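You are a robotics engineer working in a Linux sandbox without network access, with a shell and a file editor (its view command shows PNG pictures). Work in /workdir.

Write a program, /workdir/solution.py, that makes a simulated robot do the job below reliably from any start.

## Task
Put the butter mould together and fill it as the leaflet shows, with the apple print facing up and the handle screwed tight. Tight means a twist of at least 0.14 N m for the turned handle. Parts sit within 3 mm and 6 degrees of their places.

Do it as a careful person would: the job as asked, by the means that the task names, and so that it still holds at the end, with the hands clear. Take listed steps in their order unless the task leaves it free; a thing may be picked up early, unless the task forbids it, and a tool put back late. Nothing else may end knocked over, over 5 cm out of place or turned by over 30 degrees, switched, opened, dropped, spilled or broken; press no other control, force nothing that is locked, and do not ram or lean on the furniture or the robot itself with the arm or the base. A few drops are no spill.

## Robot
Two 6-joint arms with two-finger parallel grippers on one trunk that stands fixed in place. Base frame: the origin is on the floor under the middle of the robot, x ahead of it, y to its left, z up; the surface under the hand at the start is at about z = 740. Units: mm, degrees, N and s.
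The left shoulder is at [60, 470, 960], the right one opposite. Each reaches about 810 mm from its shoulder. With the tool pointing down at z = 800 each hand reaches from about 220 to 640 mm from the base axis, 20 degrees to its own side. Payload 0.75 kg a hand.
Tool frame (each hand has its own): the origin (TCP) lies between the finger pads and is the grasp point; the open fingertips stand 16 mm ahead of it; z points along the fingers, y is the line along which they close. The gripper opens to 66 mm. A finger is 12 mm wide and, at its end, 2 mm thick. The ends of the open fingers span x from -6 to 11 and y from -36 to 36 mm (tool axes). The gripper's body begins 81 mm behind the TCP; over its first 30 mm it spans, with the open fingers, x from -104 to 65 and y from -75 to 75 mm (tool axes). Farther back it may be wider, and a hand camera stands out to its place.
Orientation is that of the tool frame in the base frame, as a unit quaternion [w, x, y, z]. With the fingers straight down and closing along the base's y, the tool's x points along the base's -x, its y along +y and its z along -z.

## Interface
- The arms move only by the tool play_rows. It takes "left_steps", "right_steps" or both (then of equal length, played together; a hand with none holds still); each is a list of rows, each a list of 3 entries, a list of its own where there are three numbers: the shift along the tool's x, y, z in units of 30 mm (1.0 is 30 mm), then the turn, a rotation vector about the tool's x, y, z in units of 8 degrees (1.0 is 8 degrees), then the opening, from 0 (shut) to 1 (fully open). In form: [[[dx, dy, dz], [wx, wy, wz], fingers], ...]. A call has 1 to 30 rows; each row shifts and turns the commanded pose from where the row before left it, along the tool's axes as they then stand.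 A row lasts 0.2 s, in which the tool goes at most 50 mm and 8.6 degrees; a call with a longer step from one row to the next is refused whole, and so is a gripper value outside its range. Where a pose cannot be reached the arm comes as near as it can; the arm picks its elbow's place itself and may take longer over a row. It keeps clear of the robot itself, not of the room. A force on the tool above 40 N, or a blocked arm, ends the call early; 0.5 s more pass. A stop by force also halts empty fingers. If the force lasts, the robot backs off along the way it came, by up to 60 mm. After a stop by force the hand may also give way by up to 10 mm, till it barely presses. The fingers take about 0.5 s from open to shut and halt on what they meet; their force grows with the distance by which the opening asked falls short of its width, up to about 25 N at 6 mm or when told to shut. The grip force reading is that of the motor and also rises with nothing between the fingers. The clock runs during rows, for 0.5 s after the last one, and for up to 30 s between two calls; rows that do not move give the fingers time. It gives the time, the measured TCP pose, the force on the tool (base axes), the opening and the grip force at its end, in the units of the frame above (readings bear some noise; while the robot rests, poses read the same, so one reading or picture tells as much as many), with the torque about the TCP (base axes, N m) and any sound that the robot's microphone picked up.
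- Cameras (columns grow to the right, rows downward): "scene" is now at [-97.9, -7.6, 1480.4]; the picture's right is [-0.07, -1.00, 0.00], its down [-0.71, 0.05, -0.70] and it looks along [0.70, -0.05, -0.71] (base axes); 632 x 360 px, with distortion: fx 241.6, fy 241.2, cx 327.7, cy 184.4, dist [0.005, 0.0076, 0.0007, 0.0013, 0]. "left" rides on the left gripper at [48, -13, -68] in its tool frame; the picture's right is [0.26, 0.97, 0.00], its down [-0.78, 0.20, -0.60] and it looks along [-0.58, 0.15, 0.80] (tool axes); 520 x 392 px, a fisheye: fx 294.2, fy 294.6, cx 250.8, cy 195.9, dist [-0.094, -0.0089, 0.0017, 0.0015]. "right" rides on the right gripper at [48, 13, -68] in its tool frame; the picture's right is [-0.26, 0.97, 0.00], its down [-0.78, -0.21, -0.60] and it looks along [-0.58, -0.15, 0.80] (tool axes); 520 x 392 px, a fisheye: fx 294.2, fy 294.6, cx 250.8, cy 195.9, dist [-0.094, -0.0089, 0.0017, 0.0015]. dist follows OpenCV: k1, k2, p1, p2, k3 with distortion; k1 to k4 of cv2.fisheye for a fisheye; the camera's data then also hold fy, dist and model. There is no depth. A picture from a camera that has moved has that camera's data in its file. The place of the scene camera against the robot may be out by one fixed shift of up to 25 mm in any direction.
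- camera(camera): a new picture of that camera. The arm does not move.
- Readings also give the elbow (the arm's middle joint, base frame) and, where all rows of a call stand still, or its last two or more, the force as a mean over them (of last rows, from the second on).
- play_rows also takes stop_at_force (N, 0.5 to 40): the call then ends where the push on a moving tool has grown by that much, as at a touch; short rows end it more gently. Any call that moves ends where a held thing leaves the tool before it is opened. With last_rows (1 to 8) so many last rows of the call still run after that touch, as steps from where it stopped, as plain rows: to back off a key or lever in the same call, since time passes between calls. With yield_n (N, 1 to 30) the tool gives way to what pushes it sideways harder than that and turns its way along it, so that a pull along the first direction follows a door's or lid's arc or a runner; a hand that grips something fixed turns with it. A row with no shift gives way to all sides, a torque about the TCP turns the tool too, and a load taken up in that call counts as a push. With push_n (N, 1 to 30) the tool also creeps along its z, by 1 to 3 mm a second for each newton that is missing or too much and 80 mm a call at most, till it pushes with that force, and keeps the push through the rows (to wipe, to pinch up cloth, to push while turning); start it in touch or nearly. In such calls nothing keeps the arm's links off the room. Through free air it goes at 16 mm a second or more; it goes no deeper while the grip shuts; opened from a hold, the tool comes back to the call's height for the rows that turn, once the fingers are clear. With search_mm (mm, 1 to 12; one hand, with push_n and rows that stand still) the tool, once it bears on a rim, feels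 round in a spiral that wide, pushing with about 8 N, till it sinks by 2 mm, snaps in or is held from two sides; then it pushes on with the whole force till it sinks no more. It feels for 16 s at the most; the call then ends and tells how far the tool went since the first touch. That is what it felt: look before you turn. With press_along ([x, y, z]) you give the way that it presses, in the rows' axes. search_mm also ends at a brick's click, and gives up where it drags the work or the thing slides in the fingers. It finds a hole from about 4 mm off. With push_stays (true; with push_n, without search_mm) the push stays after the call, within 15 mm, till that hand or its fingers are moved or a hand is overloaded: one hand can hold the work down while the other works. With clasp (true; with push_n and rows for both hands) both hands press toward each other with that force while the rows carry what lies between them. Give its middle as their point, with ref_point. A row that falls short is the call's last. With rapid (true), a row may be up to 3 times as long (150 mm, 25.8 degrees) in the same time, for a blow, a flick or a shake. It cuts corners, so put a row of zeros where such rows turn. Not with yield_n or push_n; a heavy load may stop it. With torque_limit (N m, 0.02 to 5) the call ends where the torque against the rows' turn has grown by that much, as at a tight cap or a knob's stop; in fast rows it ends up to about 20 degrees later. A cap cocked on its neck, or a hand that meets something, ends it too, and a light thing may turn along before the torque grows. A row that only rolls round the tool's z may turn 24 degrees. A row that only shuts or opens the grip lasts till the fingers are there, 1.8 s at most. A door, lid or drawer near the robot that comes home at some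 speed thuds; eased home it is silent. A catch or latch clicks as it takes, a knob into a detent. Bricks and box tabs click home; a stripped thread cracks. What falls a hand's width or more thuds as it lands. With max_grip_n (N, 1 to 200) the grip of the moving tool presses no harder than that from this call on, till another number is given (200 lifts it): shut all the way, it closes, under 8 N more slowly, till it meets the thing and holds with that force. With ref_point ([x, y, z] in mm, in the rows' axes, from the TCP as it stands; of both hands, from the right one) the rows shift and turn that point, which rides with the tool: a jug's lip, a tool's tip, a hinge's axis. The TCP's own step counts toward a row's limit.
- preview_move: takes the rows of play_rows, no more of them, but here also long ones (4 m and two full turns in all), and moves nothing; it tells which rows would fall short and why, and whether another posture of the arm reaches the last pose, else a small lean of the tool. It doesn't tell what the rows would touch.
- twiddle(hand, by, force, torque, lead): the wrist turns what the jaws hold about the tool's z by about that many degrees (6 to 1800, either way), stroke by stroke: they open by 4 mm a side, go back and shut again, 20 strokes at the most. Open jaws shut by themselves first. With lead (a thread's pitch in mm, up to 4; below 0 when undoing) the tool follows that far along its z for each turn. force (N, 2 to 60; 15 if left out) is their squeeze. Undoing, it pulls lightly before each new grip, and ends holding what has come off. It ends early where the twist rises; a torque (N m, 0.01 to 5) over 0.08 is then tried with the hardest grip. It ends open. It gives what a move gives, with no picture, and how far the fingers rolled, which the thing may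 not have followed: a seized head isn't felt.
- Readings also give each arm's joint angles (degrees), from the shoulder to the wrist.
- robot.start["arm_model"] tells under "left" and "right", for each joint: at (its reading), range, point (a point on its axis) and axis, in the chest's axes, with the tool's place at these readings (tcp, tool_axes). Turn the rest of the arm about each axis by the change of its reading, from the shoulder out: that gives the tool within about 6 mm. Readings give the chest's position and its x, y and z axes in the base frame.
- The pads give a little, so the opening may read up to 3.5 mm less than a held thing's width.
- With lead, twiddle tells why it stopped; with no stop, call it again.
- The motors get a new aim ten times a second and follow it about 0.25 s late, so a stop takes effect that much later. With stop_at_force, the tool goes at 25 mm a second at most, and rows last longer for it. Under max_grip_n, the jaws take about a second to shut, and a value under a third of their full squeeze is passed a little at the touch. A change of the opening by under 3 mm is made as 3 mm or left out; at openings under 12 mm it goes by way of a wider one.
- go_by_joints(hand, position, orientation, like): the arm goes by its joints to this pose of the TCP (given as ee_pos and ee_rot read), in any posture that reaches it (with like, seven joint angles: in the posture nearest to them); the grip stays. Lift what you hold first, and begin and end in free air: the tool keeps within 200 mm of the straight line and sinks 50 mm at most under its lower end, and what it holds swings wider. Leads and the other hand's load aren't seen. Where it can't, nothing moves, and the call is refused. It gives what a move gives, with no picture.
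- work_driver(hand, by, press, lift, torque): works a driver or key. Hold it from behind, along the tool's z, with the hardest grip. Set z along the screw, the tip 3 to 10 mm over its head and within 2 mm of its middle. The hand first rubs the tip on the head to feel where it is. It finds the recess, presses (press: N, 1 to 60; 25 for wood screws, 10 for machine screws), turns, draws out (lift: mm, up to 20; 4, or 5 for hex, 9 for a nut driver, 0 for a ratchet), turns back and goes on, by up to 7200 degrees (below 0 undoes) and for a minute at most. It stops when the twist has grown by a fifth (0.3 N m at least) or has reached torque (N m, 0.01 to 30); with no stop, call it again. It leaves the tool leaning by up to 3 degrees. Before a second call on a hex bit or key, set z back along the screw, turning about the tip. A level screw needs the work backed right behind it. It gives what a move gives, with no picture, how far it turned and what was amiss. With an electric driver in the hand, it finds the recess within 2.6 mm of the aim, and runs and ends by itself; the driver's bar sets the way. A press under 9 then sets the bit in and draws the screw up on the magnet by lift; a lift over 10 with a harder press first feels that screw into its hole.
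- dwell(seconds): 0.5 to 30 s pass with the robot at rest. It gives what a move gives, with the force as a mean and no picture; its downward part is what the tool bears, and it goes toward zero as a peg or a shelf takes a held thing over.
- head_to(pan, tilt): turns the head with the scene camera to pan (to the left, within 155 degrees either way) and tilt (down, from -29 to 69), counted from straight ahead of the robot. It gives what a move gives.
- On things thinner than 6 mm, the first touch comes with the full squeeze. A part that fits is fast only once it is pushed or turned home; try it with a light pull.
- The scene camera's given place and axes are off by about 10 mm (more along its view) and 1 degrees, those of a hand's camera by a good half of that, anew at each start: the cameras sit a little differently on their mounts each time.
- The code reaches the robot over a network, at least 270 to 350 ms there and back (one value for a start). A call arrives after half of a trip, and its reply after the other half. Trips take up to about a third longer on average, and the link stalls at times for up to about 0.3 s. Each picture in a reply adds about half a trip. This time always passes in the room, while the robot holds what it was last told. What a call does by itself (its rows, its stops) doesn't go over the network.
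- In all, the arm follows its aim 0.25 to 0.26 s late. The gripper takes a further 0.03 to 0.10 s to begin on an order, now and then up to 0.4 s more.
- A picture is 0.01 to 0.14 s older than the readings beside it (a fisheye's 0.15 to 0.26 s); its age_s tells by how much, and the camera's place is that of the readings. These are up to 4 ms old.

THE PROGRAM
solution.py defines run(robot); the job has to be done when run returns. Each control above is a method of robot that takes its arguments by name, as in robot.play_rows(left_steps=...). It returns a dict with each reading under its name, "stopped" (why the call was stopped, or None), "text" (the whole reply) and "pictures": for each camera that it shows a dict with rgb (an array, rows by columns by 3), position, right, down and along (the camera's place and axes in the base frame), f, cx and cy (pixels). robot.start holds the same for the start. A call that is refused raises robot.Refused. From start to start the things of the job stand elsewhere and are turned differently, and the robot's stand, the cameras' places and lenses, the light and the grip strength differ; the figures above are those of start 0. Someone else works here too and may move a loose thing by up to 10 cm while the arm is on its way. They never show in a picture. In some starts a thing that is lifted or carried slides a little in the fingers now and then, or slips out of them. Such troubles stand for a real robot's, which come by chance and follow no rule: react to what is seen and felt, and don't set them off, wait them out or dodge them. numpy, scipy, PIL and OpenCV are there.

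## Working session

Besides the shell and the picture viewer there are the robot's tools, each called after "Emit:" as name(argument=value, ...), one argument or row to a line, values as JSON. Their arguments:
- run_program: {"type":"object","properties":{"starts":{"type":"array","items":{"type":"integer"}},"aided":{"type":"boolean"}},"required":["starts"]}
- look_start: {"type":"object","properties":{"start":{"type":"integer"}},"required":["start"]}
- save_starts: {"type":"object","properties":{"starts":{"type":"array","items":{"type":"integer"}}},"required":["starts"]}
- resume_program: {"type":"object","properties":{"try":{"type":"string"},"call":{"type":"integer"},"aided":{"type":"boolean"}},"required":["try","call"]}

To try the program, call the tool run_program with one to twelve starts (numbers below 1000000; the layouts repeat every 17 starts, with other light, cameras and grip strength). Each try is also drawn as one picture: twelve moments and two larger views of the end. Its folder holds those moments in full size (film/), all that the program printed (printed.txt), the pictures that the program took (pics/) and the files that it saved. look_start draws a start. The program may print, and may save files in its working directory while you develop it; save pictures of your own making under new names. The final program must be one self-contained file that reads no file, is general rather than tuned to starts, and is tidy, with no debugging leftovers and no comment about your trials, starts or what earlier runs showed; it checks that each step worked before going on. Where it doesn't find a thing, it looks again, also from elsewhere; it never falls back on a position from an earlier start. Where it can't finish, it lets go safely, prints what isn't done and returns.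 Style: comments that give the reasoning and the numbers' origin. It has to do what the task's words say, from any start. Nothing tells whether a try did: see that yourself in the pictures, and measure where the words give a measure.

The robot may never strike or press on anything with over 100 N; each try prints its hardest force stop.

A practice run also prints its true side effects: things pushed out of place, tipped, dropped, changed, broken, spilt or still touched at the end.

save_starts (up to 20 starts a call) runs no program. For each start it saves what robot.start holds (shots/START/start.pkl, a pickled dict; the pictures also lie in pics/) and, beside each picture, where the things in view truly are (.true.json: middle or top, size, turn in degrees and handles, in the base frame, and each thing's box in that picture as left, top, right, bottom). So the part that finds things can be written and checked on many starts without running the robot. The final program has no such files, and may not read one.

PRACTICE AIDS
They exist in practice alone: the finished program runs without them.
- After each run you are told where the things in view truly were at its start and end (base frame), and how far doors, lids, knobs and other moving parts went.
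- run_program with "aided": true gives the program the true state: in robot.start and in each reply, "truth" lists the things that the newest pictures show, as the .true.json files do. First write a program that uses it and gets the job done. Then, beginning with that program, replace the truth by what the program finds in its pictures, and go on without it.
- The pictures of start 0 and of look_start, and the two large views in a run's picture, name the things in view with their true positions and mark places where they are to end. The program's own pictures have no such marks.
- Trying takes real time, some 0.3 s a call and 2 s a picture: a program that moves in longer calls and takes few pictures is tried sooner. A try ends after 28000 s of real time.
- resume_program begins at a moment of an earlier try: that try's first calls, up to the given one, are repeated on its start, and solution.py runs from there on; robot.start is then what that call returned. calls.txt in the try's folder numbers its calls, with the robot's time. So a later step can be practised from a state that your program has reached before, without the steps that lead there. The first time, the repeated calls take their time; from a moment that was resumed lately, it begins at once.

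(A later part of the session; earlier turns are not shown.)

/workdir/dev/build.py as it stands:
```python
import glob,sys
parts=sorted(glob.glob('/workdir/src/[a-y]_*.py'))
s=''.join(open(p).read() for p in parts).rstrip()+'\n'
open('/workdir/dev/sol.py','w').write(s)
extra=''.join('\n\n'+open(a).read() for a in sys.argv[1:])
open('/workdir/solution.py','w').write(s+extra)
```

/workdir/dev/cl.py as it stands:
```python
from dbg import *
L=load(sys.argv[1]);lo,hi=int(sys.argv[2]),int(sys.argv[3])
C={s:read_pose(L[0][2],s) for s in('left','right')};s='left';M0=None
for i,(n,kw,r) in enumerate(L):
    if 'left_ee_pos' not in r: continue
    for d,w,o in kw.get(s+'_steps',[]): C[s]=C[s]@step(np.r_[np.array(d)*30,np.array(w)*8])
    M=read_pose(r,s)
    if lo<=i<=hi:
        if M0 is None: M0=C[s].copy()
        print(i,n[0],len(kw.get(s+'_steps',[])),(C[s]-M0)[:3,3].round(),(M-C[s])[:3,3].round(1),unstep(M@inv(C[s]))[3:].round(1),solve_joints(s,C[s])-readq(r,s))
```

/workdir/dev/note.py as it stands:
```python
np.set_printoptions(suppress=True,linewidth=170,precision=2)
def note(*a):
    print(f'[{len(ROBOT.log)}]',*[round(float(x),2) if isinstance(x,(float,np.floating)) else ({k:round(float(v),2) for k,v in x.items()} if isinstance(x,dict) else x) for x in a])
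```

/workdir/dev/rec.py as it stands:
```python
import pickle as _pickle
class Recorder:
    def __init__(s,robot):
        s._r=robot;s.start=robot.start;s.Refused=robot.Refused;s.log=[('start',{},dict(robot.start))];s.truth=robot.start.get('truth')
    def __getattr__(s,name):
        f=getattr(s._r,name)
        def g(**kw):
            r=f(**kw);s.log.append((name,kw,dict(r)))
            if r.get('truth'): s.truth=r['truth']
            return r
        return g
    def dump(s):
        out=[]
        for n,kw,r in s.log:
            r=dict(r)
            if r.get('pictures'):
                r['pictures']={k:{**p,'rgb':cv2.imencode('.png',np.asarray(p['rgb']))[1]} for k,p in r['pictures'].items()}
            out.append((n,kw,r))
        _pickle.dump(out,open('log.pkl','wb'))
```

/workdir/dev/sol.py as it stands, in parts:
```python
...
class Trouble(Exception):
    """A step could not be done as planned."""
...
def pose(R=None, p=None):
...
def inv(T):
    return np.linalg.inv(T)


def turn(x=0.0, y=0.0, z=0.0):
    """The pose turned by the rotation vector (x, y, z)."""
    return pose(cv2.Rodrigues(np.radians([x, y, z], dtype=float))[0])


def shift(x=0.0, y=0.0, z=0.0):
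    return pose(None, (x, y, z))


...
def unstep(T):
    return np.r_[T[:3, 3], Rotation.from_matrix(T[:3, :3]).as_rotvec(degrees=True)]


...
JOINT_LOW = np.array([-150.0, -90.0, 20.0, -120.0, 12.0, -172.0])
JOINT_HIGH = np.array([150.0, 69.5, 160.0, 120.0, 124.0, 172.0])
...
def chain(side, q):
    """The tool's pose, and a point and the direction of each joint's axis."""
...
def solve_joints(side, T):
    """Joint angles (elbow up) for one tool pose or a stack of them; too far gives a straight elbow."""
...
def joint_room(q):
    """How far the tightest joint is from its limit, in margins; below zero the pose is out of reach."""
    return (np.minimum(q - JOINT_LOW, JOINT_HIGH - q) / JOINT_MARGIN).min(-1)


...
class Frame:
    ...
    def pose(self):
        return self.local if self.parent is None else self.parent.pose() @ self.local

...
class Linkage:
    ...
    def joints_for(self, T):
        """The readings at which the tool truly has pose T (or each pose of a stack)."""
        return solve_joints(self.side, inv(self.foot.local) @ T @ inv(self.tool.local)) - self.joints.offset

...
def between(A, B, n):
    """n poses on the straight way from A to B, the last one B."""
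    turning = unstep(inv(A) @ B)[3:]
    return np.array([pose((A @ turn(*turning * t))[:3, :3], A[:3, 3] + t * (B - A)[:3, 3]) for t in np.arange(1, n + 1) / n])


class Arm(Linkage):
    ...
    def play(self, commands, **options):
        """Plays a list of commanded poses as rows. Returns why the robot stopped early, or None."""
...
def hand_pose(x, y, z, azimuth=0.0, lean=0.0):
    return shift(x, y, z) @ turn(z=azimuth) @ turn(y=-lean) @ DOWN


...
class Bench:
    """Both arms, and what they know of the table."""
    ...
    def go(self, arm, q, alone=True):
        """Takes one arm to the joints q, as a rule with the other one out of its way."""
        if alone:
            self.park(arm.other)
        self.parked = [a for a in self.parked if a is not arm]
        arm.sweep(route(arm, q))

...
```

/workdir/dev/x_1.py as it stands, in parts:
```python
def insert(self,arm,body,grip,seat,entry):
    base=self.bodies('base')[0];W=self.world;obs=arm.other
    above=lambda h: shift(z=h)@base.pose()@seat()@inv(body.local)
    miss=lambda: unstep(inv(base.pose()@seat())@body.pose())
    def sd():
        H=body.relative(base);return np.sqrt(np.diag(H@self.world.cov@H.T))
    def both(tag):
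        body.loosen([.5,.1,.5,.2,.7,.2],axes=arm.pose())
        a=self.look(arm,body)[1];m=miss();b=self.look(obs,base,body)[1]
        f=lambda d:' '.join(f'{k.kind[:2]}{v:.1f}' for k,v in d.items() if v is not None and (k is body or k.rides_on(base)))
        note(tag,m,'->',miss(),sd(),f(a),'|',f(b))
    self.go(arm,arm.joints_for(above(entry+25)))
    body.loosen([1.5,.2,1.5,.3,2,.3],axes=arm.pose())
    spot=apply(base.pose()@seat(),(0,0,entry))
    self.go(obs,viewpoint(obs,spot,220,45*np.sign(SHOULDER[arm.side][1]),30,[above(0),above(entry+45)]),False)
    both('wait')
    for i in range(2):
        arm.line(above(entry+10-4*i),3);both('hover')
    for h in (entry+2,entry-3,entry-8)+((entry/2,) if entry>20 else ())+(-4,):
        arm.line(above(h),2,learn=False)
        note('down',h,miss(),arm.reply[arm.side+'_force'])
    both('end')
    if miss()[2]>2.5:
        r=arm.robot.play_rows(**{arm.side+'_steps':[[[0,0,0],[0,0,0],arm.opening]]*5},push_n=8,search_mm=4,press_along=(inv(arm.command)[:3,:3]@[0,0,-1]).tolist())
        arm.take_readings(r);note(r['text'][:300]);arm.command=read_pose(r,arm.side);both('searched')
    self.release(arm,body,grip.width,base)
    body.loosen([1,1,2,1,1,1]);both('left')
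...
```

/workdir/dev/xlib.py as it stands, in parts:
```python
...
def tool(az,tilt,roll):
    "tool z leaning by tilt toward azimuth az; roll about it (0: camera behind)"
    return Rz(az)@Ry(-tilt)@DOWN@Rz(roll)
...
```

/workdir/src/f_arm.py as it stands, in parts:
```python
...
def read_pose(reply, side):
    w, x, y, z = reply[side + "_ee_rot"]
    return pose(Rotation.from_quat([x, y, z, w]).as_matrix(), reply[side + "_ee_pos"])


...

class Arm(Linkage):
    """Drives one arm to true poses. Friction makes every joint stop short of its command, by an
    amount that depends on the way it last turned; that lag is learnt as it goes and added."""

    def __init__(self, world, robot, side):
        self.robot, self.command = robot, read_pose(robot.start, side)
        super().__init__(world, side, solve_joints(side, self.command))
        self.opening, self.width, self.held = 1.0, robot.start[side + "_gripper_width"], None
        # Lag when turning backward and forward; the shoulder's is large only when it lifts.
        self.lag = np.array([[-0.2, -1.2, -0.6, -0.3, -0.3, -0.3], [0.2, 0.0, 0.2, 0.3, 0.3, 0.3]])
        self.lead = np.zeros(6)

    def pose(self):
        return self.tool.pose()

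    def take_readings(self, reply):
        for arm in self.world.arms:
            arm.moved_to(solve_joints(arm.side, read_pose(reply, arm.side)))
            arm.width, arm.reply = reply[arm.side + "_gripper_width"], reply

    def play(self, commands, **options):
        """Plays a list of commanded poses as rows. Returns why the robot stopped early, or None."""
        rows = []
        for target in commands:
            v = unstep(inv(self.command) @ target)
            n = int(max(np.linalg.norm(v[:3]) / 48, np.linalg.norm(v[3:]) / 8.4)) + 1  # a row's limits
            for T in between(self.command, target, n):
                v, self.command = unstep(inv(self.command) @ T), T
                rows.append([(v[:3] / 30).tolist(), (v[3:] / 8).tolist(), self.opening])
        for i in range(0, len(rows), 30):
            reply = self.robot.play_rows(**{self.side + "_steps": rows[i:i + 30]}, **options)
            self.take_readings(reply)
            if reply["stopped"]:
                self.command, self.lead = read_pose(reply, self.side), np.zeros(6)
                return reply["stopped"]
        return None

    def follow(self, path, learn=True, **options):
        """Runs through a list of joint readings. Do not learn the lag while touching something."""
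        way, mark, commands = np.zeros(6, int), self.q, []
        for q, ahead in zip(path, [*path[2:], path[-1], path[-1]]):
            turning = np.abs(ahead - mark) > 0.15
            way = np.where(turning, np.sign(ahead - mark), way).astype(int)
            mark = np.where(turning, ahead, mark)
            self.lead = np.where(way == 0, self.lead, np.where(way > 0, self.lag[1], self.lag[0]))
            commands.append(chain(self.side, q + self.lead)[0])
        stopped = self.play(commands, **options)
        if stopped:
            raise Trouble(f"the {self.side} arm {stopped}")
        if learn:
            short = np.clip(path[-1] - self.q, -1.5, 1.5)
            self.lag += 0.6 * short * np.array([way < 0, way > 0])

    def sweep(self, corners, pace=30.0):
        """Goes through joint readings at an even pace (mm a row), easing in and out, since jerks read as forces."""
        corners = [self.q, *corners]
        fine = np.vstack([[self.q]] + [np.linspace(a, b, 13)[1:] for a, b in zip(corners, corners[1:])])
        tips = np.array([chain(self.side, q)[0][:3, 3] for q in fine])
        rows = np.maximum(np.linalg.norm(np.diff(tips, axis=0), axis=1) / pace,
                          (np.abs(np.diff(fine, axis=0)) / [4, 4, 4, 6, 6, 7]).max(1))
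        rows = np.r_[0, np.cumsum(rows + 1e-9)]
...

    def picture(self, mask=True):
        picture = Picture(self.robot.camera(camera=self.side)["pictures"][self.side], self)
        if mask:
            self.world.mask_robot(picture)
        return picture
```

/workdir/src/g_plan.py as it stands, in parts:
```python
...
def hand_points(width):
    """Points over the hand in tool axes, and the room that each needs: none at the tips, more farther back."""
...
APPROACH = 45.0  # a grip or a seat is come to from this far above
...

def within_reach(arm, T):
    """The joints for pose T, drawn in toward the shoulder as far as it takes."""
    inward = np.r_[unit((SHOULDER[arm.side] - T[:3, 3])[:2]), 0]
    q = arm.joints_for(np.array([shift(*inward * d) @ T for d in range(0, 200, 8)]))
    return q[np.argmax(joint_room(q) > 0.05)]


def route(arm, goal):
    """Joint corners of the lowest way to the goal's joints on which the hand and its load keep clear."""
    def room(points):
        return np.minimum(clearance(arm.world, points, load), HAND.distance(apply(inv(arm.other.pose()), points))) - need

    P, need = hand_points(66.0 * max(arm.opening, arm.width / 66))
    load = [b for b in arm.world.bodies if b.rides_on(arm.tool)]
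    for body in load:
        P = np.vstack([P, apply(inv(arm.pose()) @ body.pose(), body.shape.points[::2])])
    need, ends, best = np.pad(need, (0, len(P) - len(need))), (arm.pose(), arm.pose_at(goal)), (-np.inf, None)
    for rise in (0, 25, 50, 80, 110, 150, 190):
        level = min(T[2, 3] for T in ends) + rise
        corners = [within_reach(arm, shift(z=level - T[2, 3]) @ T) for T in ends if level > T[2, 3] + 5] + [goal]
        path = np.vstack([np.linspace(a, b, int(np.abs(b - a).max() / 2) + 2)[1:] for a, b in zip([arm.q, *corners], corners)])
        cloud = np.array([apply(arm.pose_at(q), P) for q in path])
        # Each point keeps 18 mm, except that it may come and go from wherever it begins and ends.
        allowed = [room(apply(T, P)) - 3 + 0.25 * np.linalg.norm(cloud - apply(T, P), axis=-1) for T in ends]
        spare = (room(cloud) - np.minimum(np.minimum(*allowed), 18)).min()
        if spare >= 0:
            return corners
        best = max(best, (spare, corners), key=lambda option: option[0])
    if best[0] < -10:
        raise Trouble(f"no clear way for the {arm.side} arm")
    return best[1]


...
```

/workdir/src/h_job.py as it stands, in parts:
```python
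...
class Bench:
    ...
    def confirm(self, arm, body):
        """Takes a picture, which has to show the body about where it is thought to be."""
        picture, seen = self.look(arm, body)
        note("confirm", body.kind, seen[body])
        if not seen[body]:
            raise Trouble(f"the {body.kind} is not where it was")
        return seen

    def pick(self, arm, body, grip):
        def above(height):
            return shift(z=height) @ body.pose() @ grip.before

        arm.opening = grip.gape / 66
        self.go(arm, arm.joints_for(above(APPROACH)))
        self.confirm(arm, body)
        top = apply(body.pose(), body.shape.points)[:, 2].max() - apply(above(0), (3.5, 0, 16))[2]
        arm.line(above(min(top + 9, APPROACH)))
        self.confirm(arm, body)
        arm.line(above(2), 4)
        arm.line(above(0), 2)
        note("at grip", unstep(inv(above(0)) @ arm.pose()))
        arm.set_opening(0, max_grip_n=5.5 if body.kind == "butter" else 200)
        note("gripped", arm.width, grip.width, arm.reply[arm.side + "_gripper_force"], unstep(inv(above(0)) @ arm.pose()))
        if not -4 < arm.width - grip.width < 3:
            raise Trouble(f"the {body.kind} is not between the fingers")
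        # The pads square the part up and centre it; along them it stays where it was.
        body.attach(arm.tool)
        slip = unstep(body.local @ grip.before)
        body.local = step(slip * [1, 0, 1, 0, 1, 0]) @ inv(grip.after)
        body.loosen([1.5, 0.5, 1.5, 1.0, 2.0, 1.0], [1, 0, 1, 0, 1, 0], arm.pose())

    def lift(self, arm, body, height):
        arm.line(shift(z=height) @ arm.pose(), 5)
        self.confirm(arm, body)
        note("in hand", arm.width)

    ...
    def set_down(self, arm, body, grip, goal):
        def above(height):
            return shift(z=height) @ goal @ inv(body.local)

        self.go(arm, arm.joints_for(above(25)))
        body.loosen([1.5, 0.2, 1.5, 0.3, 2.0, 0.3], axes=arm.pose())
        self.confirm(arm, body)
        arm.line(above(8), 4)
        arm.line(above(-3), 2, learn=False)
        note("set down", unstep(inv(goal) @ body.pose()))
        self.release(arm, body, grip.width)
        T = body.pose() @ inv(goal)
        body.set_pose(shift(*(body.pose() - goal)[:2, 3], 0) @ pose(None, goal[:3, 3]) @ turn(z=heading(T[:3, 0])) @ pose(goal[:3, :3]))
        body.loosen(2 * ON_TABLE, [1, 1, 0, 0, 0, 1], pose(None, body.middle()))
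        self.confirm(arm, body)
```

Emit:
run_program(
  starts=[11],
)

```text
start 11: the program ran to its end; ended at 147 s after 86 calls; force stops 0; side effects: none; picture: runs/015_start11/film.png
truly, at the start (base frame, mm): mould base middle [449.0, 53.0, 756.0], turned -178.0 degrees; apple print board middle [451.0, 317.0, 746.0], turned 7.0 degrees; grooved side middle [564.0, 354.0, 786.0], turned -105.0 degrees; end board middle [568.0, -199.0, 781.0], turned 3.0 degrees; mould clamp middle [664.0, -327.0, 759.0], turned 95.0 degrees; grooved side middle [618.0, 340.0, 786.0], turned 75.0 degrees; end board middle [619.0, -197.0, 781.0], turned 3.0 degrees; mould clamp middle [566.0, -398.0, 759.0], turned -49.0 degrees; butter block middle [318.0, -191.0, 762.0], turned -145.0 degrees; pressing board middle [461.0, 496.0, 755.0], turned 108.0 degrees; turned handle middle [449.0, -62.0, 757.0], turned 72.0 degrees; butter slate middle [445.0, -170.0, 743.0], turned -90.0 degrees; short rack middle [593.0, -198.0, 750.0], turned -87.0 degrees
truly, at the end (base frame, mm): mould base middle [449.0, 53.0, 756.0], turned -178.0 degrees; apple print board middle [451.0, 317.0, 746.0], turned 7.0 degrees; grooved side middle [564.0, 354.0, 786.0], turned -105.0 degrees; end board middle [568.0, -199.0, 781.0], turned 3.0 degrees; mould clamp middle [664.0, -327.0, 759.0], turned 95.0 degrees; grooved side middle [618.0, 340.0, 786.0], turned 75.0 degrees; end board middle [619.0, -197.0, 781.0], turned 3.0 degrees; mould clamp middle [566.0, -398.0, 759.0], turned -49.0 degrees; butter block middle [318.0, -191.0, 762.0], turned -145.0 degrees; pressing board middle [461.0, 496.0, 755.0], turned 108.0 degrees; turned handle middle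 [449.0, -62.0, 757.0], turned 72.0 degrees; butter slate middle [445.0, -170.0, 743.0], turned -90.0 degrees; short rack middle [593.0, -198.0, 750.0], turned -87.0 degrees
```

```bash
cd /workdir && python dev/cl.py 015 2 200
```

```text
2 p 10 [0. 0. 0.] [ 3.  -0.8  6.2] [-0.4 -0.4  0.4] [-0.17  0.25  0.73 -0.19 -0.45  0.26]
3 p 1 [-0. -0.  0.] [ 2.9 -0.8  5.9] [-0.2 -0.3  0.4] [-0.15  0.14  0.89 -0.24 -0.66  0.3 ]
4 p 1 [-0. -0.  0.] [ 2.6 -0.7  5.7] [-0.2 -0.3  0.4] [-0.12  0.18  0.78 -0.24 -0.59  0.33]
5 p 1 [-0. -0.  0.] [ 2.6 -0.6  5.4] [-0.2 -0.3  0.4] [-0.13  0.18  0.72 -0.24 -0.53  0.32]
6 p 1 [-0. -0.  0.] [ 2.5 -0.6  5.2] [-0.2 -0.3  0.4] [-0.12  0.18  0.68 -0.24 -0.49  0.33]
7 p 1 [-0. -0.  0.] [ 2.7 -0.6  4.9] [-0.2 -0.2  0.5] [-0.16  0.07  0.81 -0.18 -0.61  0.37]
8 p 1 [-0. -0.  0.] [ 2.6 -0.5  4.7] [-0.2 -0.2  0.5] [-0.15  0.09  0.74 -0.18 -0.56  0.38]
9 p 1 [-0. -0.  0.] [ 2.6 -0.5  4.4] [-0.2 -0.2  0.5] [-0.15  0.08  0.71 -0.18 -0.51  0.38]
10 p 1 [-0. -0.  0.] [ 2.4 -0.6  4.1] [-0.2 -0.2  0.5] [-0.13  0.06  0.68 -0.19 -0.46  0.4 ]
11 p 1 [-0. -0.  0.] [ 2.4 -0.5  3.9] [-0.2 -0.2  0.4] [-0.14  0.07  0.63 -0.18 -0.42  0.29]
12 p 1 [-0. -0.  0.] [ 2.3 -0.5  3.7] [-0.2 -0.2  0.4] [-0.13  0.07  0.59 -0.18 -0.38  0.3 ]
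13 p 1 [-0. -0.  0.] [ 2.3 -0.5  3.6] [-0.2 -0.2  0.4] [-0.13  0.06  0.58 -0.18 -0.37  0.3 ]
14 p 1 [-0. -0.  0.] [ 2.3 -0.1  3.6] [-0.2 -0.2  0.4] [-0.15  0.13  0.45 -0.17 -0.31  0.28]
15 d 0 [-0. -0.  0.] [ 2.3 -0.1  3.3] [-0.1 -0.1  0.4] [-0.17  0.05  0.55 -0.11 -0.43  0.23]
16 d 0 [-0. -0.  0.] [ 2.2 -0.3  3. ] [-0.  -0.2  0.4] [-0.11 -0.03  0.65 -0.23 -0.5   0.33]
17 d 0 [-0. -0.  0.] [ 2.2 -0.3  2.8] [-0.  -0.2  0.4] [-0.11 -0.04  0.63 -0.23 -0.46  0.33]
18 d 0 [-0. -0.  0.] [ 2.1 -0.3  2.6] [-0.  -0.2  0.4] [-0.1  -0.04  0.59 -0.23 -0.43  0.34]
19 p 10 [-0. -0.  0.] [ 2. -0.  2.] [ 0.  -0.1  0.4] [-0.13 -0.08  0.54 -0.16 -0.44  0.29]
20 p 10 [-0. -0.  0.] [1.9 0.1 1.8] [ 0.  -0.1  0.4] [-0.13 -0.06  0.47 -0.16 -0.39  0.3 ]
21 p 10 [-0. -0.  0.] [1.9 0.1 1.5] [ 0.  -0.1  0.4] [-0.13 -0.08  0.44 -0.16 -0.35  0.3 ]
22 p 10 [-0. -0.  0.] [ 1.8 -0.   1.4] [ 0.  -0.1  0.4] [-0.11 -0.09  0.45 -0.16 -0.34  0.31]
23 p 10 [-0. -0.  0.] [ 1.8 -0.   1.2] [ 0.  -0.1  0.4] [-0.11 -0.1   0.43 -0.16 -0.3   0.31]
24 p 10 [-0. -0.  0.] [ 1.7 -0.   1. ] [ 0.2 -0.2  0.4] [-0.02 -0.18  0.54 -0.4  -0.45  0.48]
25 p 1 [ 1. -0.  0.] [ 0.7 -0.   0.9] [ 0.2 -0.2  0.2] [ 0.07 -0.08  0.34 -0.4  -0.35  0.42]
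26 p 1 [ 2. -0.  0.] [-0.2 -0.   0.9] [ 0.2 -0.2  0.2] [ 0.16  0.01  0.18 -0.42 -0.28  0.51]
27 p 1 [ 3. -0.  0.] [-1.2 -0.   0.9] [ 0.1 -0.2  0.1] [ 0.21  0.15 -0.07 -0.31 -0.12  0.43]
28 p 1 [ 4. -0.  0.] [-2.1 -0.   0.9] [ 0.1 -0.2  0.1] [ 0.3   0.25 -0.24 -0.33 -0.05  0.52]
29 p 1 [ 5. -0.  0.] [-0.5  0.6  1.9] [ 0.1 -0.2  0.1] [ 0.11  0.24 -0.04 -0.29 -0.24  0.32]
30 p 1 [ 6. -0.  0.] [-1.   0.7  2. ] [ 0.1 -0.2  0.1] [ 0.15  0.32 -0.16 -0.3  -0.2   0.37]
31 p 1 [ 7. -0.  0.] [-1.6  0.1  4.3] [-0.1 -0.3  0.1] [ 0.25  0.58 -0.18 -0.33 -0.18  0.47]
32 p 1 [ 8. -0.  0.] [-0.8  0.7  3.4] [ 0.  -0.4  0.1] [ 0.18  0.52 -0.25 -0.43 -0.11  0.43]
33 p 1 [ 7. -0.  0.] [ 0.8 -0.   3.5] [ 0.  -0.4  0.1] [ 0.06  0.22  0.29 -0.4  -0.35  0.31]
34 p 1 [ 6. -0.  0.] [ 1.8 -0.1  3.5] [ 0.  -0.4  0.1] [-0.03  0.1   0.51 -0.39 -0.45  0.21]
35 p 1 [ 5. -0.  0.] [ 2.6 -0.3  3.3] [ 0.  -0.4  0.1] [-0.1  -0.04  0.71 -0.37 -0.51  0.14]
36 p 1 [ 4. -0.  0.] [ 2.  -1.2  3. ] [-0.  -0.2  0.1] [-0.05 -0.18  0.91 -0.21 -0.61  0.13]
37 p 1 [ 3. -0.  0.] [ 2.3 -0.6  1.6] [ 0.2 -0.1  0.1] [-0.12 -0.36  0.97 -0.18 -0.75  0.06]
38 p 1 [ 2. -0.  0.] [ 2.5 -0.5  1.3] [ 0.2 -0.1  0.1] [-0.14 -0.38  0.94 -0.18 -0.7   0.03]
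39 p 1 [ 1. -0.  0.] [ 1.7  0.1 -1.6] [ 0.4 -0.   0.1] [-0.08 -0.45  0.52 -0.24 -0.36  0.11]
40 p 1 [-0. -0.  0.] [ 1.4  0.5 -2.6] [0.5 0.  0.1] [-0.06 -0.51  0.44 -0.29 -0.38  0.15]
41 p 1 [-0.  1.  0.] [ 1.3 -0.5 -2.7] [0.5 0.  0.1] [ 0.01 -0.69  0.73 -0.3  -0.5   0.22]
42 p 1 [-0.  2.  0.] [ 0.6 -0.3 -5.3] [0.8 0.3 0.2] [ 0.04 -0.98  0.77 -0.23 -0.6   0.29]
43 p 1 [-0.  3.  0.] [-0.1 -0.  -7.3] [0.9 0.3 0.2] [ 0.11 -1.07  0.56 -0.29 -0.45  0.38]
44 p 1 [-0.  4.  0.] [-0.2 -0.8 -7.5] [0.9 0.3 0.2] [ 0.16 -1.22  0.77 -0.3  -0.52  0.44]
45 p 1 [-0.  5.  0.] [-0.5 -0.4 -9.3] [1.2 0.4 0.2] [ 0.16 -1.4   0.75 -0.29 -0.58  0.43]
46 p 1 [-0.  6.  0.] [-1.3 -0.  -9.2] [1.2 0.4 0.2] [ 0.22 -1.24  0.48 -0.3  -0.47  0.5 ]
47 p 1 [-0.  7.  0.] [-1.4 -0.8 -9.7] [1.2 0.4 0.2] [ 0.27 -1.4   0.67 -0.31 -0.49  0.56]
48 p 1 [-0.  8.  0.] [-1.3 -1.7 -9.6] [1.2 0.4 0.2] [ 0.32 -1.56  0.97 -0.32 -0.63  0.6 ]
49 p 1 [-0.  7.  0.] [-1.3 -0.6 -9.4] [1.2 0.4 0.2] [ 0.25 -1.36  0.65 -0.3  -0.52  0.53]
50 p 1 [-0.  6.  0.] [-1.3  0.4 -9.2] [1.2 0.4 0.2] [ 0.2  -1.17  0.36 -0.29 -0.42  0.47]
51 p 1 [-0.  5.  0.] [-1.3  1.4 -9. ] [1.2 0.4 0.2] [ 0.14 -0.98  0.07 -0.28 -0.32  0.41]
52 p 1 [-0.  4.  0.] [-1.   1.9 -8.1] [1.1 0.3 0.2] [ 0.1  -0.8  -0.08 -0.34 -0.25  0.4 ]
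53 p 1 [-0.  3.  0.] [-0.1  1.5 -5.3] [0.8 0.3 0.2] [ 0.   -0.58  0.07 -0.23 -0.3   0.25]
54 p 1 [-0.  2.  0.] [ 0.2  1.4 -3.3] [0.7 0.  0.1] [ 0.02 -0.37  0.07 -0.35 -0.31  0.26]
55 p 1 [-0.  1.  0.] [ 0.2  2.3 -3.1] [0.5 0.  0.1] [-0.04 -0.09 -0.39 -0.29  0.03  0.17]
56 p 1 [-0. -0.  0.] [-0.7  1.9 -2. ] [0.5 0.  0.1] [ 0.07 -0.   -0.33 -0.31 -0.12  0.29]
57 p 1 [-0. -0. -1.] [-0.7  1.8 -0.8] [0.5 0.  0.1] [ 0.07  0.05 -0.18 -0.31 -0.32  0.29]
58 p 1 [-0. -0. -2.] [-0.6  1.7  0.3] [0.5 0.  0.1] [ 0.07  0.08 -0.02 -0.31 -0.51  0.29]
59 p 1 [-0. -0. -3.] [-0.6  1.5  1.4] [ 0.4 -0.   0.1] [ 0.06  0.22 -0.06 -0.26 -0.45  0.27]
60 p 1 [-0. -0. -4.] [-0.3  0.9  2.3] [ 0.1 -0.2  0.1] [ 0.07  0.3  -0.06 -0.29 -0.28  0.29]
61 p 1 [-0. -0. -5.] [0.5 0.2 3.5] [ 0.1 -0.3  0.1] [ 0.06  0.23  0.29 -0.35 -0.46  0.29]
62 p 1 [-0. -0. -6.] [0.5 0.2 4.4] [-0.1 -0.3  0.1] [ 0.04  0.39  0.17 -0.3  -0.35  0.26]
63 p 1 [-0. -0. -7.] [ 1.  -0.7  5.1] [-0.2 -0.4  0.1] [ 0.03  0.33  0.4  -0.25 -0.36  0.23]
64 p 1 [-0. -0. -8.] [ 1.2 -0.9  5.9] [-0.3 -0.5  0.1] [ 0.04  0.39  0.45 -0.32 -0.36  0.26]
65 p 1 [-0. -0. -7.] [ 0.9 -0.2  3.5] [-0.1 -0.4  0.1] [ 0.05  0.29  0.15 -0.36 -0.13  0.29]
66 p 1 [-0. -0. -6.] [ 0.8 -0.1  2.3] [-0.1 -0.4  0.1] [ 0.05  0.25 -0.01 -0.36  0.07  0.29]
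67 p 1 [-0. -0. -5.] [ 0.8 -0.   1.3] [-0.1 -0.4  0.1] [ 0.05  0.21 -0.14 -0.36  0.24  0.29]
68 p 1 [-0. -0. -4.] [0.6 0.3 0.2] [ 0.1 -0.3  0.1] [ 0.04  0.05 -0.04 -0.34  0.05  0.28]
69 p 1 [-0. -0. -3.] [ 0.4  0.4 -0.9] [ 0.1 -0.3  0.1] [ 0.06  0.02 -0.21 -0.35  0.25  0.29]
70 p 1 [-0. -0. -2.] [-0.3  1.2 -2. ] [ 0.3 -0.1  0.1] [ 0.07 -0.   -0.36 -0.33  0.17  0.3 ]
71 p 1 [-0. -0. -1.] [-0.4  1.2 -2.9] [ 0.3 -0.1  0.1] [ 0.08 -0.04 -0.47 -0.33  0.31  0.31]
72 p 1 [-0. -0.  0.] [-0.6  1.9 -3.5] [0.5 0.  0.1] [ 0.06 -0.1  -0.45 -0.31  0.1   0.28]
73 p 24 [-0. -0.  0.] [ 0.1 -0.3  0.1] [ 0.1 -0.2  0.1] [ 0.1  -0.08  0.18 -0.29 -0.14  0.31]
74 p 24 [-0. -0.  0.] [ 0.6  0.2 -0.2] [ 0.1 -0.2  0.1] [ 0.03 -0.06  0.08 -0.27 -0.06  0.23]
75 p 24 [-0. -0.  0.] [0.9 0.6 0.1] [ 0.3 -0.1  0.1] [-0.01 -0.11  0.25 -0.31 -0.33  0.21]
76 p 24 [-0. -0.  0.] [1.1 0.5 0.1] [ 0.1 -0.2  0.1] [-0.04 -0.04  0.11 -0.26 -0.11  0.16]
77 p 24 [-0. -0.  0.] [0.9 0.4 0. ] [ 0.1 -0.2  0.1] [-0.02 -0.05  0.09 -0.27 -0.09  0.19]
78 p 24 [-0. -0.  0.] [ 1.3  1.  -0.4] [ 0.3 -0.1  0.1] [-0.07 -0.11  0.14 -0.3  -0.23  0.14]
79 p 8 [-0. -0. 24.] [  0.4   2.4 -13.2] [1.4 0.6 0.1] [-0.09 -1.28 -0.19 -0.2  -0.02  0.04]
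80 p 8 [-0. -0.  0.] [1.7 0.3 1.4] [ 0.1 -0.2  0.1] [-0.09 -0.07  0.41 -0.25 -0.38  0.11]
81 p 8 [-0. -0. 24.] [  0.1   3.  -13. ] [1.4 0.6 0.2] [-0.1  -1.12 -0.42 -0.21  0.07  0.14]
82 p 8 [-0. -0. -0.] [ 2.  -0.4  3.2] [-0.1 -0.3  0.1] [-0.07  0.05  0.53 -0.27 -0.36  0.13]
83 p 8 [-0. -0. 24.] [  0.6   1.9 -11.3] [1.2 0.4 0.2] [-0.08 -1.11 -0.13 -0.23  0.02  0.16]
84 p 8 [-0. -0. -0.] [ 2.5 -0.8  5.4] [-0.1 -0.4  0.1] [-0.08  0.11  0.84 -0.33 -0.64  0.15]
85 p 8 [-0. -0. 24.] [ 1.   1.6 -9.7] [1.1 0.3 0.2] [-0.08 -1.06  0.09 -0.29 -0.15  0.18]
86 p 8 [-0. -0. -0.] [ 1.9 -0.1  3.7] [-0.1 -0.3  0.1] [-0.08  0.14  0.47 -0.27 -0.39  0.12]
```

```bash
cd /workdir && cat > dev/x_2.py <<'E'
def run(robot):
    global ROBOT
    ROBOT=robot=Recorder(robot);B=Bench(robot);W=B.world;rng=np.random.default_rng(1)
    for a,T in((B.arms[0],hand_pose(330,0,900,-90,10)),(B.arms[1],hand_pose(420,-300,880,0,0))):
        q=a.joints_for(T);B.go(a,q)
        for name,amp,n,per in(('none',0,4,4),('a',1,12,4),('b',1.5,12,4),('c',1.5,10,2),('d',2.5,10,2),('e',1.3,24,4),('f',.7,12,4)):
            E=[]
            for i in range(6):
                S=shift(*rng.normal(size=3)*6)@T@turn(*rng.normal(size=3)*1);a.play(list(between(a.command,S,2)))
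                A=np.array([.3,.9,.9,.6,.6,.6])*amp;ph=np.array([1,0,2,3,0,1]) if per==4 else np.array([0,0,1,1,0,1])
                a.play([T]+[chain(a.side,q+A*(1-(k+1)/n)*np.cos(2*np.pi*(k+ph)/per))[0] for k in range(n)])
                M=a.pose();E.append(np.r_[(M-T)[:3,3],unstep(M@inv(T))[3:]])
            print(a.side,name,np.mean(E,0),np.std(E,0))
E
python dev/build.py dev/rec.py dev/note.py dev/x_2.py
```

```text
(no output)
```

Emit:
run_program(
  starts=[20],
)

```text
start 20: the program ran to its end; ended at 419 s after 172 calls; force stops 0; side effects: none; picture: runs/016_start20/film.png
truly, at the start (base frame, mm): mould base middle [370.0, 253.0, 756.0], turned 21.0 degrees; apple print board middle [551.0, 85.0, 746.0], turned 37.0 degrees; grooved side middle [554.0, 326.0, 786.0], turned -89.0 degrees; end board middle [535.0, -19.0, 781.0], turned -11.0 degrees; mould clamp middle [526.0, -262.0, 759.0], turned 173.0 degrees; grooved side middle [610.0, 327.0, 786.0], turned 91.0 degrees; end board middle [586.0, -29.0, 781.0], turned -11.0 degrees; mould clamp middle [605.0, -275.0, 759.0], turned -13.0 degrees; butter block middle [455.0, -332.0, 762.0], turned 89.0 degrees; pressing board middle [483.0, 482.0, 755.0], turned 104.0 degrees; turned handle middle [608.0, -121.0, 757.0], turned 170.0 degrees; butter slate middle [445.0, -170.0, 743.0], turned -90.0 degrees; long rack middle [582.0, 327.0, 750.0], turned -89.0 degrees; short rack middle [560.0, -24.0, 750.0], turned -101.0 degrees
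truly, at the end (base frame, mm): mould base middle [370.0, 253.0, 756.0], turned 21.0 degrees; apple print board middle [551.0, 85.0, 746.0], turned 37.0 degrees; grooved side middle [554.0, 326.0, 786.0], turned -89.0 degrees; end board middle [535.0, -19.0, 781.0], turned -11.0 degrees; mould clamp middle [526.0, -262.0, 759.0], turned 173.0 degrees; grooved side middle [610.0, 327.0, 786.0], turned 91.0 degrees; end board middle [586.0, -29.0, 781.0], turned -11.0 degrees; mould clamp middle [605.0, -275.0, 759.0], turned -13.0 degrees; butter block middle [455.0, -332.0, 762.0], turned 89.0 degrees; pressing board middle [483.0, 482.0, 755.0], turned 104.0 degrees; turned handle middle [608.0, -121.0, 757.0], turned 170.0 degrees; butter slate middle [445.0, -170.0, 743.0], turned -90.0 degrees; short rack middle [560.0, -24.0, 750.0], turned -101.0 degrees
left none [ 0.38  0.75 -2.3   0.55 -0.07  0.01] [1.03 0.9  3.59 0.27 0.29 0.2 ]
left a [ 0.73  1.93 -8.12  1.09  0.16  0.16] [0.49 0.17 0.47 0.11 0.06 0.07]
left b [ 0.25  1.42 -5.62  0.78  0.01  0.15] [0.43 0.56 1.56 0.14 0.05 0.1 ]
left c [ 0.92  1.63 -8.53  0.89  0.01  0.15] [0.55 0.68 1.9  0.22 0.13 0.08]
left d [ 0.57  1.38 -9.35  0.85  0.    0.19] [0.7  0.76 1.93 0.19 0.16 0.07]
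left e [ 1.17  1.73 -9.68  0.77 -0.05  0.19] [0.29 0.48 1.47 0.11 0.11 0.1 ]
left f [ 0.52  2.85 -8.83  0.7   0.07  0.18] [0.77 0.46 2.23 0.24 0.11 0.11]
right none [-2.43  1.17 -2.3   0.27  0.57  0.11] [1.61 0.5  3.74 0.28 0.55 0.15]
right a [-1.68  0.68 -1.72  0.32  0.48 -0.04] [0.37 0.35 1.29 0.12 0.19 0.09]
right b [-1.8   0.85 -1.9   0.44  0.53 -0.04] [0.48 0.43 1.48 0.08 0.11 0.16]
right c [-1.63  0.47 -3.73  0.4   0.67 -0.02] [0.64 0.84 0.54 0.09 0.17 0.08]
right d [-1.48  0.12 -3.52  0.48  0.55 -0.08] [0.78 0.76 1.   0.08 0.17 0.09]
right e [-2.72 -0.45 -3.93  0.46  0.65 -0.1 ] [0.76 0.19 0.76 0.07 0.14 0.14]
right f [-1.95  0.08 -4.58  0.55  0.88  0.04] [0.76 0.84 1.09 0.12 0.17 0.14]
```

```bash
cd /workdir && python - <<'E'
p='src/f_arm.py';s=open(p).read()
a=s.index('class Arm(');b=s.index('    def pose(self):')
s=s[:a]+'''class Arm(Linkage):
    """Drives one arm to true poses.

    Friction lets each joint rest anywhere within a band round its command, which is up to 10 mm at
    the tool. A shake of the command as wide as that band hardly moves the arm but takes it to the
    band's middle, to about 0.4 mm. What then still lacks (sag, load) is learnt and added.
    """

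    BAND = np.array([0.3, 0.9, 0.9, 0.6, 0.6, 0.6])
    PHASE = np.array([1, 0, 2, 3, 0, 1])  # in rows, four to a shake; chosen so that the joints do not add up

    def __init__(self, world, robot, side):
        self.robot, self.command = robot, read_pose(robot.start, side)
        super().__init__(world, side, solve_joints(side, self.command))
        self.opening, self.width = 66.0, robot.start[side + "_gripper_width"]
        self.bias = np.array([0.0, -0.4, 0.0, 0.0, 0.0, 0.0])

'''+s[b:]
a=s.index('    def play(');b=s.index('    def picture(')
s=s[:a]+'''    def play(self, commands, **options):
        """Plays a list of commanded poses as rows."""
        rows = []
        for target in commands:
            v = unstep(inv(self.command) @ target)
            n = int(max(np.linalg.norm(v[:3]) / 48, np.linalg.norm(v[3:]) / 8.4)) + 1  # a row's limits
            for T in between(self.command, target, n):
                v, self.command = unstep(inv(self.command) @ T), T
                rows.append([(v[:3] / 30).tolist(), (v[3:] / 8).tolist(), self.opening / 66])
        for i in range(0, len(rows), 30):
            reply = self.robot.play_rows(**{self.side + "_steps": rows[i:i + 30]}, **options)
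            self.take_readings(reply)
            if reply["stopped"]:
                self.command = read_pose(reply, self.side)
                raise Trouble(f"the {self.side} arm {reply['stopped']}")

    def follow(self, path, **options):
        self.play([chain(self.side, q)[0] for q in np.clip(path + self.bias, JOINT_LOW - 4, JOINT_HIGH + 0.3)], **options)

    def sweep(self, corners, pace=30.0):
        """Goes through joint readings at an even pace (mm a row), easing in and out, since jerks read as forces."""
        corners = [self.q, *corners]
        fine = np.vstack([[self.q]] + [np.linspace(a, b, 13)[1:] for a, b in zip(corners, corners[1:])])
        tips = np.array([chain(self.side, q)[0][:3, 3] for q in fine])
        rows = np.maximum(np.linalg.norm(np.diff(tips, axis=0), axis=1) / pace,
                          (np.abs(np.diff(fine, axis=0)) / [4, 4, 4, 6, 6, 7]).max(1))
        rows = np.r_[0, np.cumsum(rows + 1e-9)]
        n = int(rows[-1]) + 3
        ease = np.minimum(np.minimum(np.arange(1, n + 1), np.arange(n, 0, -1)), 2.5)
        path = np.array([np.interp(np.cumsum(ease) / ease.sum() * rows[-1], rows, c) for c in fine.T]).T
        self.follow(path + 0.7 * self.BAND * np.clip(np.diff(path, axis=0, prepend=[self.q]) * 5, -1, 1))

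    def trace(self, poses):
        """Runs through true poses, one a row, under a shake that dies away at the last. Returns what the joints lack."""
        path = self.joints_for(np.array([*poses, *[poses[-1]] * 10]))
        if joint_room(path).min() < -0.1:
            raise Trouble(f"the {self.side} arm cannot reach")
        k = np.arange(len(path))[:, None]
        self.follow(path + self.BAND * np.minimum((len(path) - 1 - k) / 12, 1) * np.cos((k + self.PHASE) * np.pi / 2))
        return path[-1] - self.q

    def line(self, T, pace=4.0):
        """Goes straight to a true pose, so many mm a row."""
        v = unstep(inv(self.pose()) @ T)
        return self.trace(between(self.pose(), T, int(max(np.linalg.norm(v[:3]) / pace, np.linalg.norm(v[3:]) / (0.5 * pace))) + 2))

    def settle(self, T, within=1.5):
        """Goes straight to a pose in free air and corrects until it is that near (thrice as much in height)."""
        for _ in range(3):
            self.bias += 0.8 * np.clip(self.line(T), -1.5, 1.5)
            if np.linalg.norm((self.pose() - T)[:3, 3] * [1, 1, 0.33]) < within:
                break

    def set_opening(self, width, **options):
        self.opening = float(np.clip(width, 0, 66))
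        self.play([self.command] * 3, **options)

'''+s[b:]
open(p,'w').write(s)

p='src/g_plan.py';s=open(p).read()
s=s.replace("hand_points(66.0 * max(arm.opening, arm.width / 66))","hand_points(max(arm.opening, arm.width))")
s=s.replace('''def within_reach(arm, T):
    """The joints for pose T, drawn in toward the shoulder as far as it takes."""''','''def within_reach(arm, T, back):
    """The joints for pose T, drawn back toward the shoulder by so much, and as much more as it takes."""''')
s=s.replace("for d in range(0, 200, 8)]))","for d in range(back, back + 200, 8)]))")
s=s.replace('''    for rise in (0, 25, 50, 80, 110, 150, 190):
        level = min(T[2, 3] for T in ends) + rise
        corners = [within_reach(arm, shift(z=level - T[2, 3]) @ T) for T in ends if level > T[2, 3] + 5] + [goal]
''','''    for back, rise in itertools.product((0, 130), (0, 25, 50, 80, 110, 150, 190)):
        lifts = [max(min(U[2, 3] for U in ends) + rise - T[2, 3], 0) for T in ends]
        corners = [within_reach(arm, shift(z=lift) @ T, back) for T, lift in zip(ends, lifts) if lift > 5 or back] + [goal]
''')
open(p,'w').write(s)

p='src/h_job.py';s=open(p).read()
s=s.replace("arm.opening = grip.gape / 66","arm.opening = grip.gape")
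s=s.replace('''        arm.line(above(min(top + 9, APPROACH)))
        self.confirm(arm, body)
        arm.line(above(2), 4)
        arm.line(above(0), 2)
''','''        arm.settle(above(min(top + 10, APPROACH)))
        self.confirm(arm, body)
        arm.line(above(0), 2.5)
''')
s=s.replace("arm.line(shift(z=height) @ arm.pose(), 5)","arm.settle(shift(z=height) @ arm.pose(), 3)")
s=s.replace('''        arm.line(above(8), 4)
        arm.line(above(-3), 2, learn=False)
''','''        arm.settle(above(10))
        arm.line(above(-3), 2)
''')
open(p,'w').write(s)
p='dev/x_1.py';s=open(p).read()
s=s.replace("arm.line(above(entry+10-4*i),3);both('hover')","arm.settle(above(entry+10-4*i),.8);both('hover')")
s=s.replace("(entry+2,entry-3,entry-8)+","(entry-5,)+").replace("arm.line(above(h),2,learn=False)","arm.line(above(h),1.5 if h>entry-10 else 3)").replace("arm.opening]]*5","arm.opening/66]]*5")
open(p,'w').write(s)
E
python dev/build.py dev/rec.py dev/note.py dev/x_1.py
```

```text
(no output)
```

Emit:
run_program(
  starts=[11],
)

```text
start 11: the program crashed; ended at 512 s after 195 calls; force stops 0; side effects: none; picture: runs/017_start11/film.png
truly, at the start (base frame, mm): mould base middle [449.0, 53.0, 756.0], turned -178.0 degrees; apple print board middle [451.0, 317.0, 746.0], turned 7.0 degrees; grooved side middle [564.0, 354.0, 786.0], turned -105.0 degrees; end board middle [568.0, -199.0, 781.0], turned 3.0 degrees; mould clamp middle [664.0, -327.0, 759.0], turned 95.0 degrees; grooved side middle [618.0, 340.0, 786.0], turned 75.0 degrees; end board middle [619.0, -197.0, 781.0], turned 3.0 degrees; mould clamp middle [566.0, -398.0, 759.0], turned -49.0 degrees; butter block middle [318.0, -191.0, 762.0], turned -145.0 degrees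; pressing board middle [461.0, 496.0, 755.0], turned 108.0 degrees; turned handle middle [449.0, -62.0, 757.0], turned 72.0 degrees; butter slate middle [445.0, -170.0, 743.0], turned -90.0 degrees; short rack middle [593.0, -198.0, 750.0], turned -87.0 degrees
truly, at the end (base frame, mm): mould base middle [332.0, -10.0, 756.0], turned 179.0 degrees; apple print board middle [332.0, -10.0, 770.0], turned -1.0 degrees; grooved side middle [332.0, -46.0, 792.0], turned -1.0 degrees; end board middle [568.0, -199.0, 781.0], turned 3.0 degrees; mould clamp middle [664.0, -327.0, 759.0], turned 95.0 degrees; grooved side middle [333.0, 25.0, 792.0], turned 179.0 degrees; end board middle [619.0, -197.0, 781.0], turned 3.0 degrees; mould clamp middle [566.0, -398.0, 759.0], turned -49.0 degrees; butter block middle [318.0, -191.0, 762.0], turned -145.0 degrees; pressing board middle [461.0, 496.0, 755.0], turned 108.0 degrees; turned handle middle [474.0, -67.0, 757.0], turned -11.0 degrees; butter slate middle [445.0, -170.0, 743.0], turned -90.0 degrees
 [ 1.85 -0.72 17.72 -0.14 -0.42  0.23] [0.8, -2.5, 1.3]
[145] down 10.5 [ 2.16 -0.94 11.83 -0.03 -0.08  0.45] [-7.8, 16.1, -0.2]
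[146] down -4 [ 2.2  -2.31  2.33 -0.48 -0.5  -0.05] [-6.5, 10.7, 7.0]
[148] end [ 2.15 -2.15  2.6  -0.54 -0.18  0.05] -> [ 1.89 -2.16  2.49 -0.53 -0.23  0.06] [0.34 0.13 0.26 0.12 0.22 0.09] si0.9 ba1.0 pr0.9 | ba0.0 si0.6
[152] left [ 1.68 -0.78  2.23  0.06 -0.08  0.13] -> [ 1.66 -0.78  2.21  0.07 -0.13  0.13] [0.41 0.1  0.42 0.11 0.33 0.07] si0.9 ba0.9 pr1.0 | ba0.0 si0.6
[152] plan side 0.15 left [  3.5   0.   63.    0.  180.    0. ] 0
[158] confirm side 0.92
[162] confirm side 0.91
[163] at grip [ 0.67 -2.67 -6.57  0.88 -0.   -0.08]
[164] gripped 11.2 12 32.9 [ 1.17 -1.32 -7.45  0.48  0.11 -0.09]
[166] confirm side 0.84
[166] in hand 11.2
[173] wait [-3.46  4.41 53.21  0.52  1.43 -0.66] -> [-4.64  4.44 53.69  0.53  1.18 -0.75] [0.52 0.15 0.35 0.12 0.16 0.1 ] si0.9 ba0.6 si0.8 pr0.8 | si0.9
[178] hover [-0.19  0.55 30.38 -0.32  0.06  0.02] -> [-0.05  0.56 30.38 -0.32  0.16  0.05] [0.44 0.14 0.31 0.11 0.19 0.09] si1.0 ba0.7 si0.8 pr0.7 | si0.8
[182] hover [ 0.33  0.62 25.29  0.1  -0.11  0.11] -> [ 0.24  0.62 25.35  0.1  -0.08  0.12] [0.41 0.13 0.28 0.11 0.18 0.08] si1.0 ba0.6 si0.7 pr0.8 | si0.9
[183] down 16 [-1.34  0.91 21.1   0.35  0.36  0.07] [-3.7, 5.7, -0.7]
[184] down 10.5 [-0.79 -0.15 13.07  0.13  0.12  0.14] [-1.0, 2.0, -0.1]
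[185] down -4 [ 0.02  1.13  1.17  0.27  0.2  -0.06] [-4.2, 8.6, -0.6]
[187] end [ 0.46  0.46  1.28 -0.09 -0.08 -0.02] -> [ 0.4   0.48  1.24 -0.09 -0.06 -0.01] [0.4  0.13 0.27 0.12 0.19 0.09] si0.9 ba0.6 si0.8 pr1.0 | si0.7
[191] left [ 0.27  0.77  0.7  -0.2  -0.41  0.13] -> [ 0.91  0.79  0.16 -0.24 -0.42  0.13] [0.52 0.14 0.49 0.11 0.33 0.09] si0.8 ba0.8 si0.7 pr0.9 | si0.8
[191] plan end 0.26 right [  -0.     -4.57   58.84 -119.27 -119.27  -15.7 ] 0
[196] confirm end None
Traceback (most recent call last):
  File "solution.py", line 1304, in run
    B.pick(arm,b,g);B.lift(arm,b,30);insert(B,arm,b,g,lambda:seats[k],entry)
    ~~~~~~^^^^^^^^^
  File "solution.py", line 1194, in pick
    self.confirm(arm, body)
    ~~~~~~~~~~~~^^^^^^^^^^^
  File "solution.py", line 1185, in confirm
    raise Trouble(f"the {body.kind} is not where it was")
<run_path>.Trouble: the end is not where it was
```

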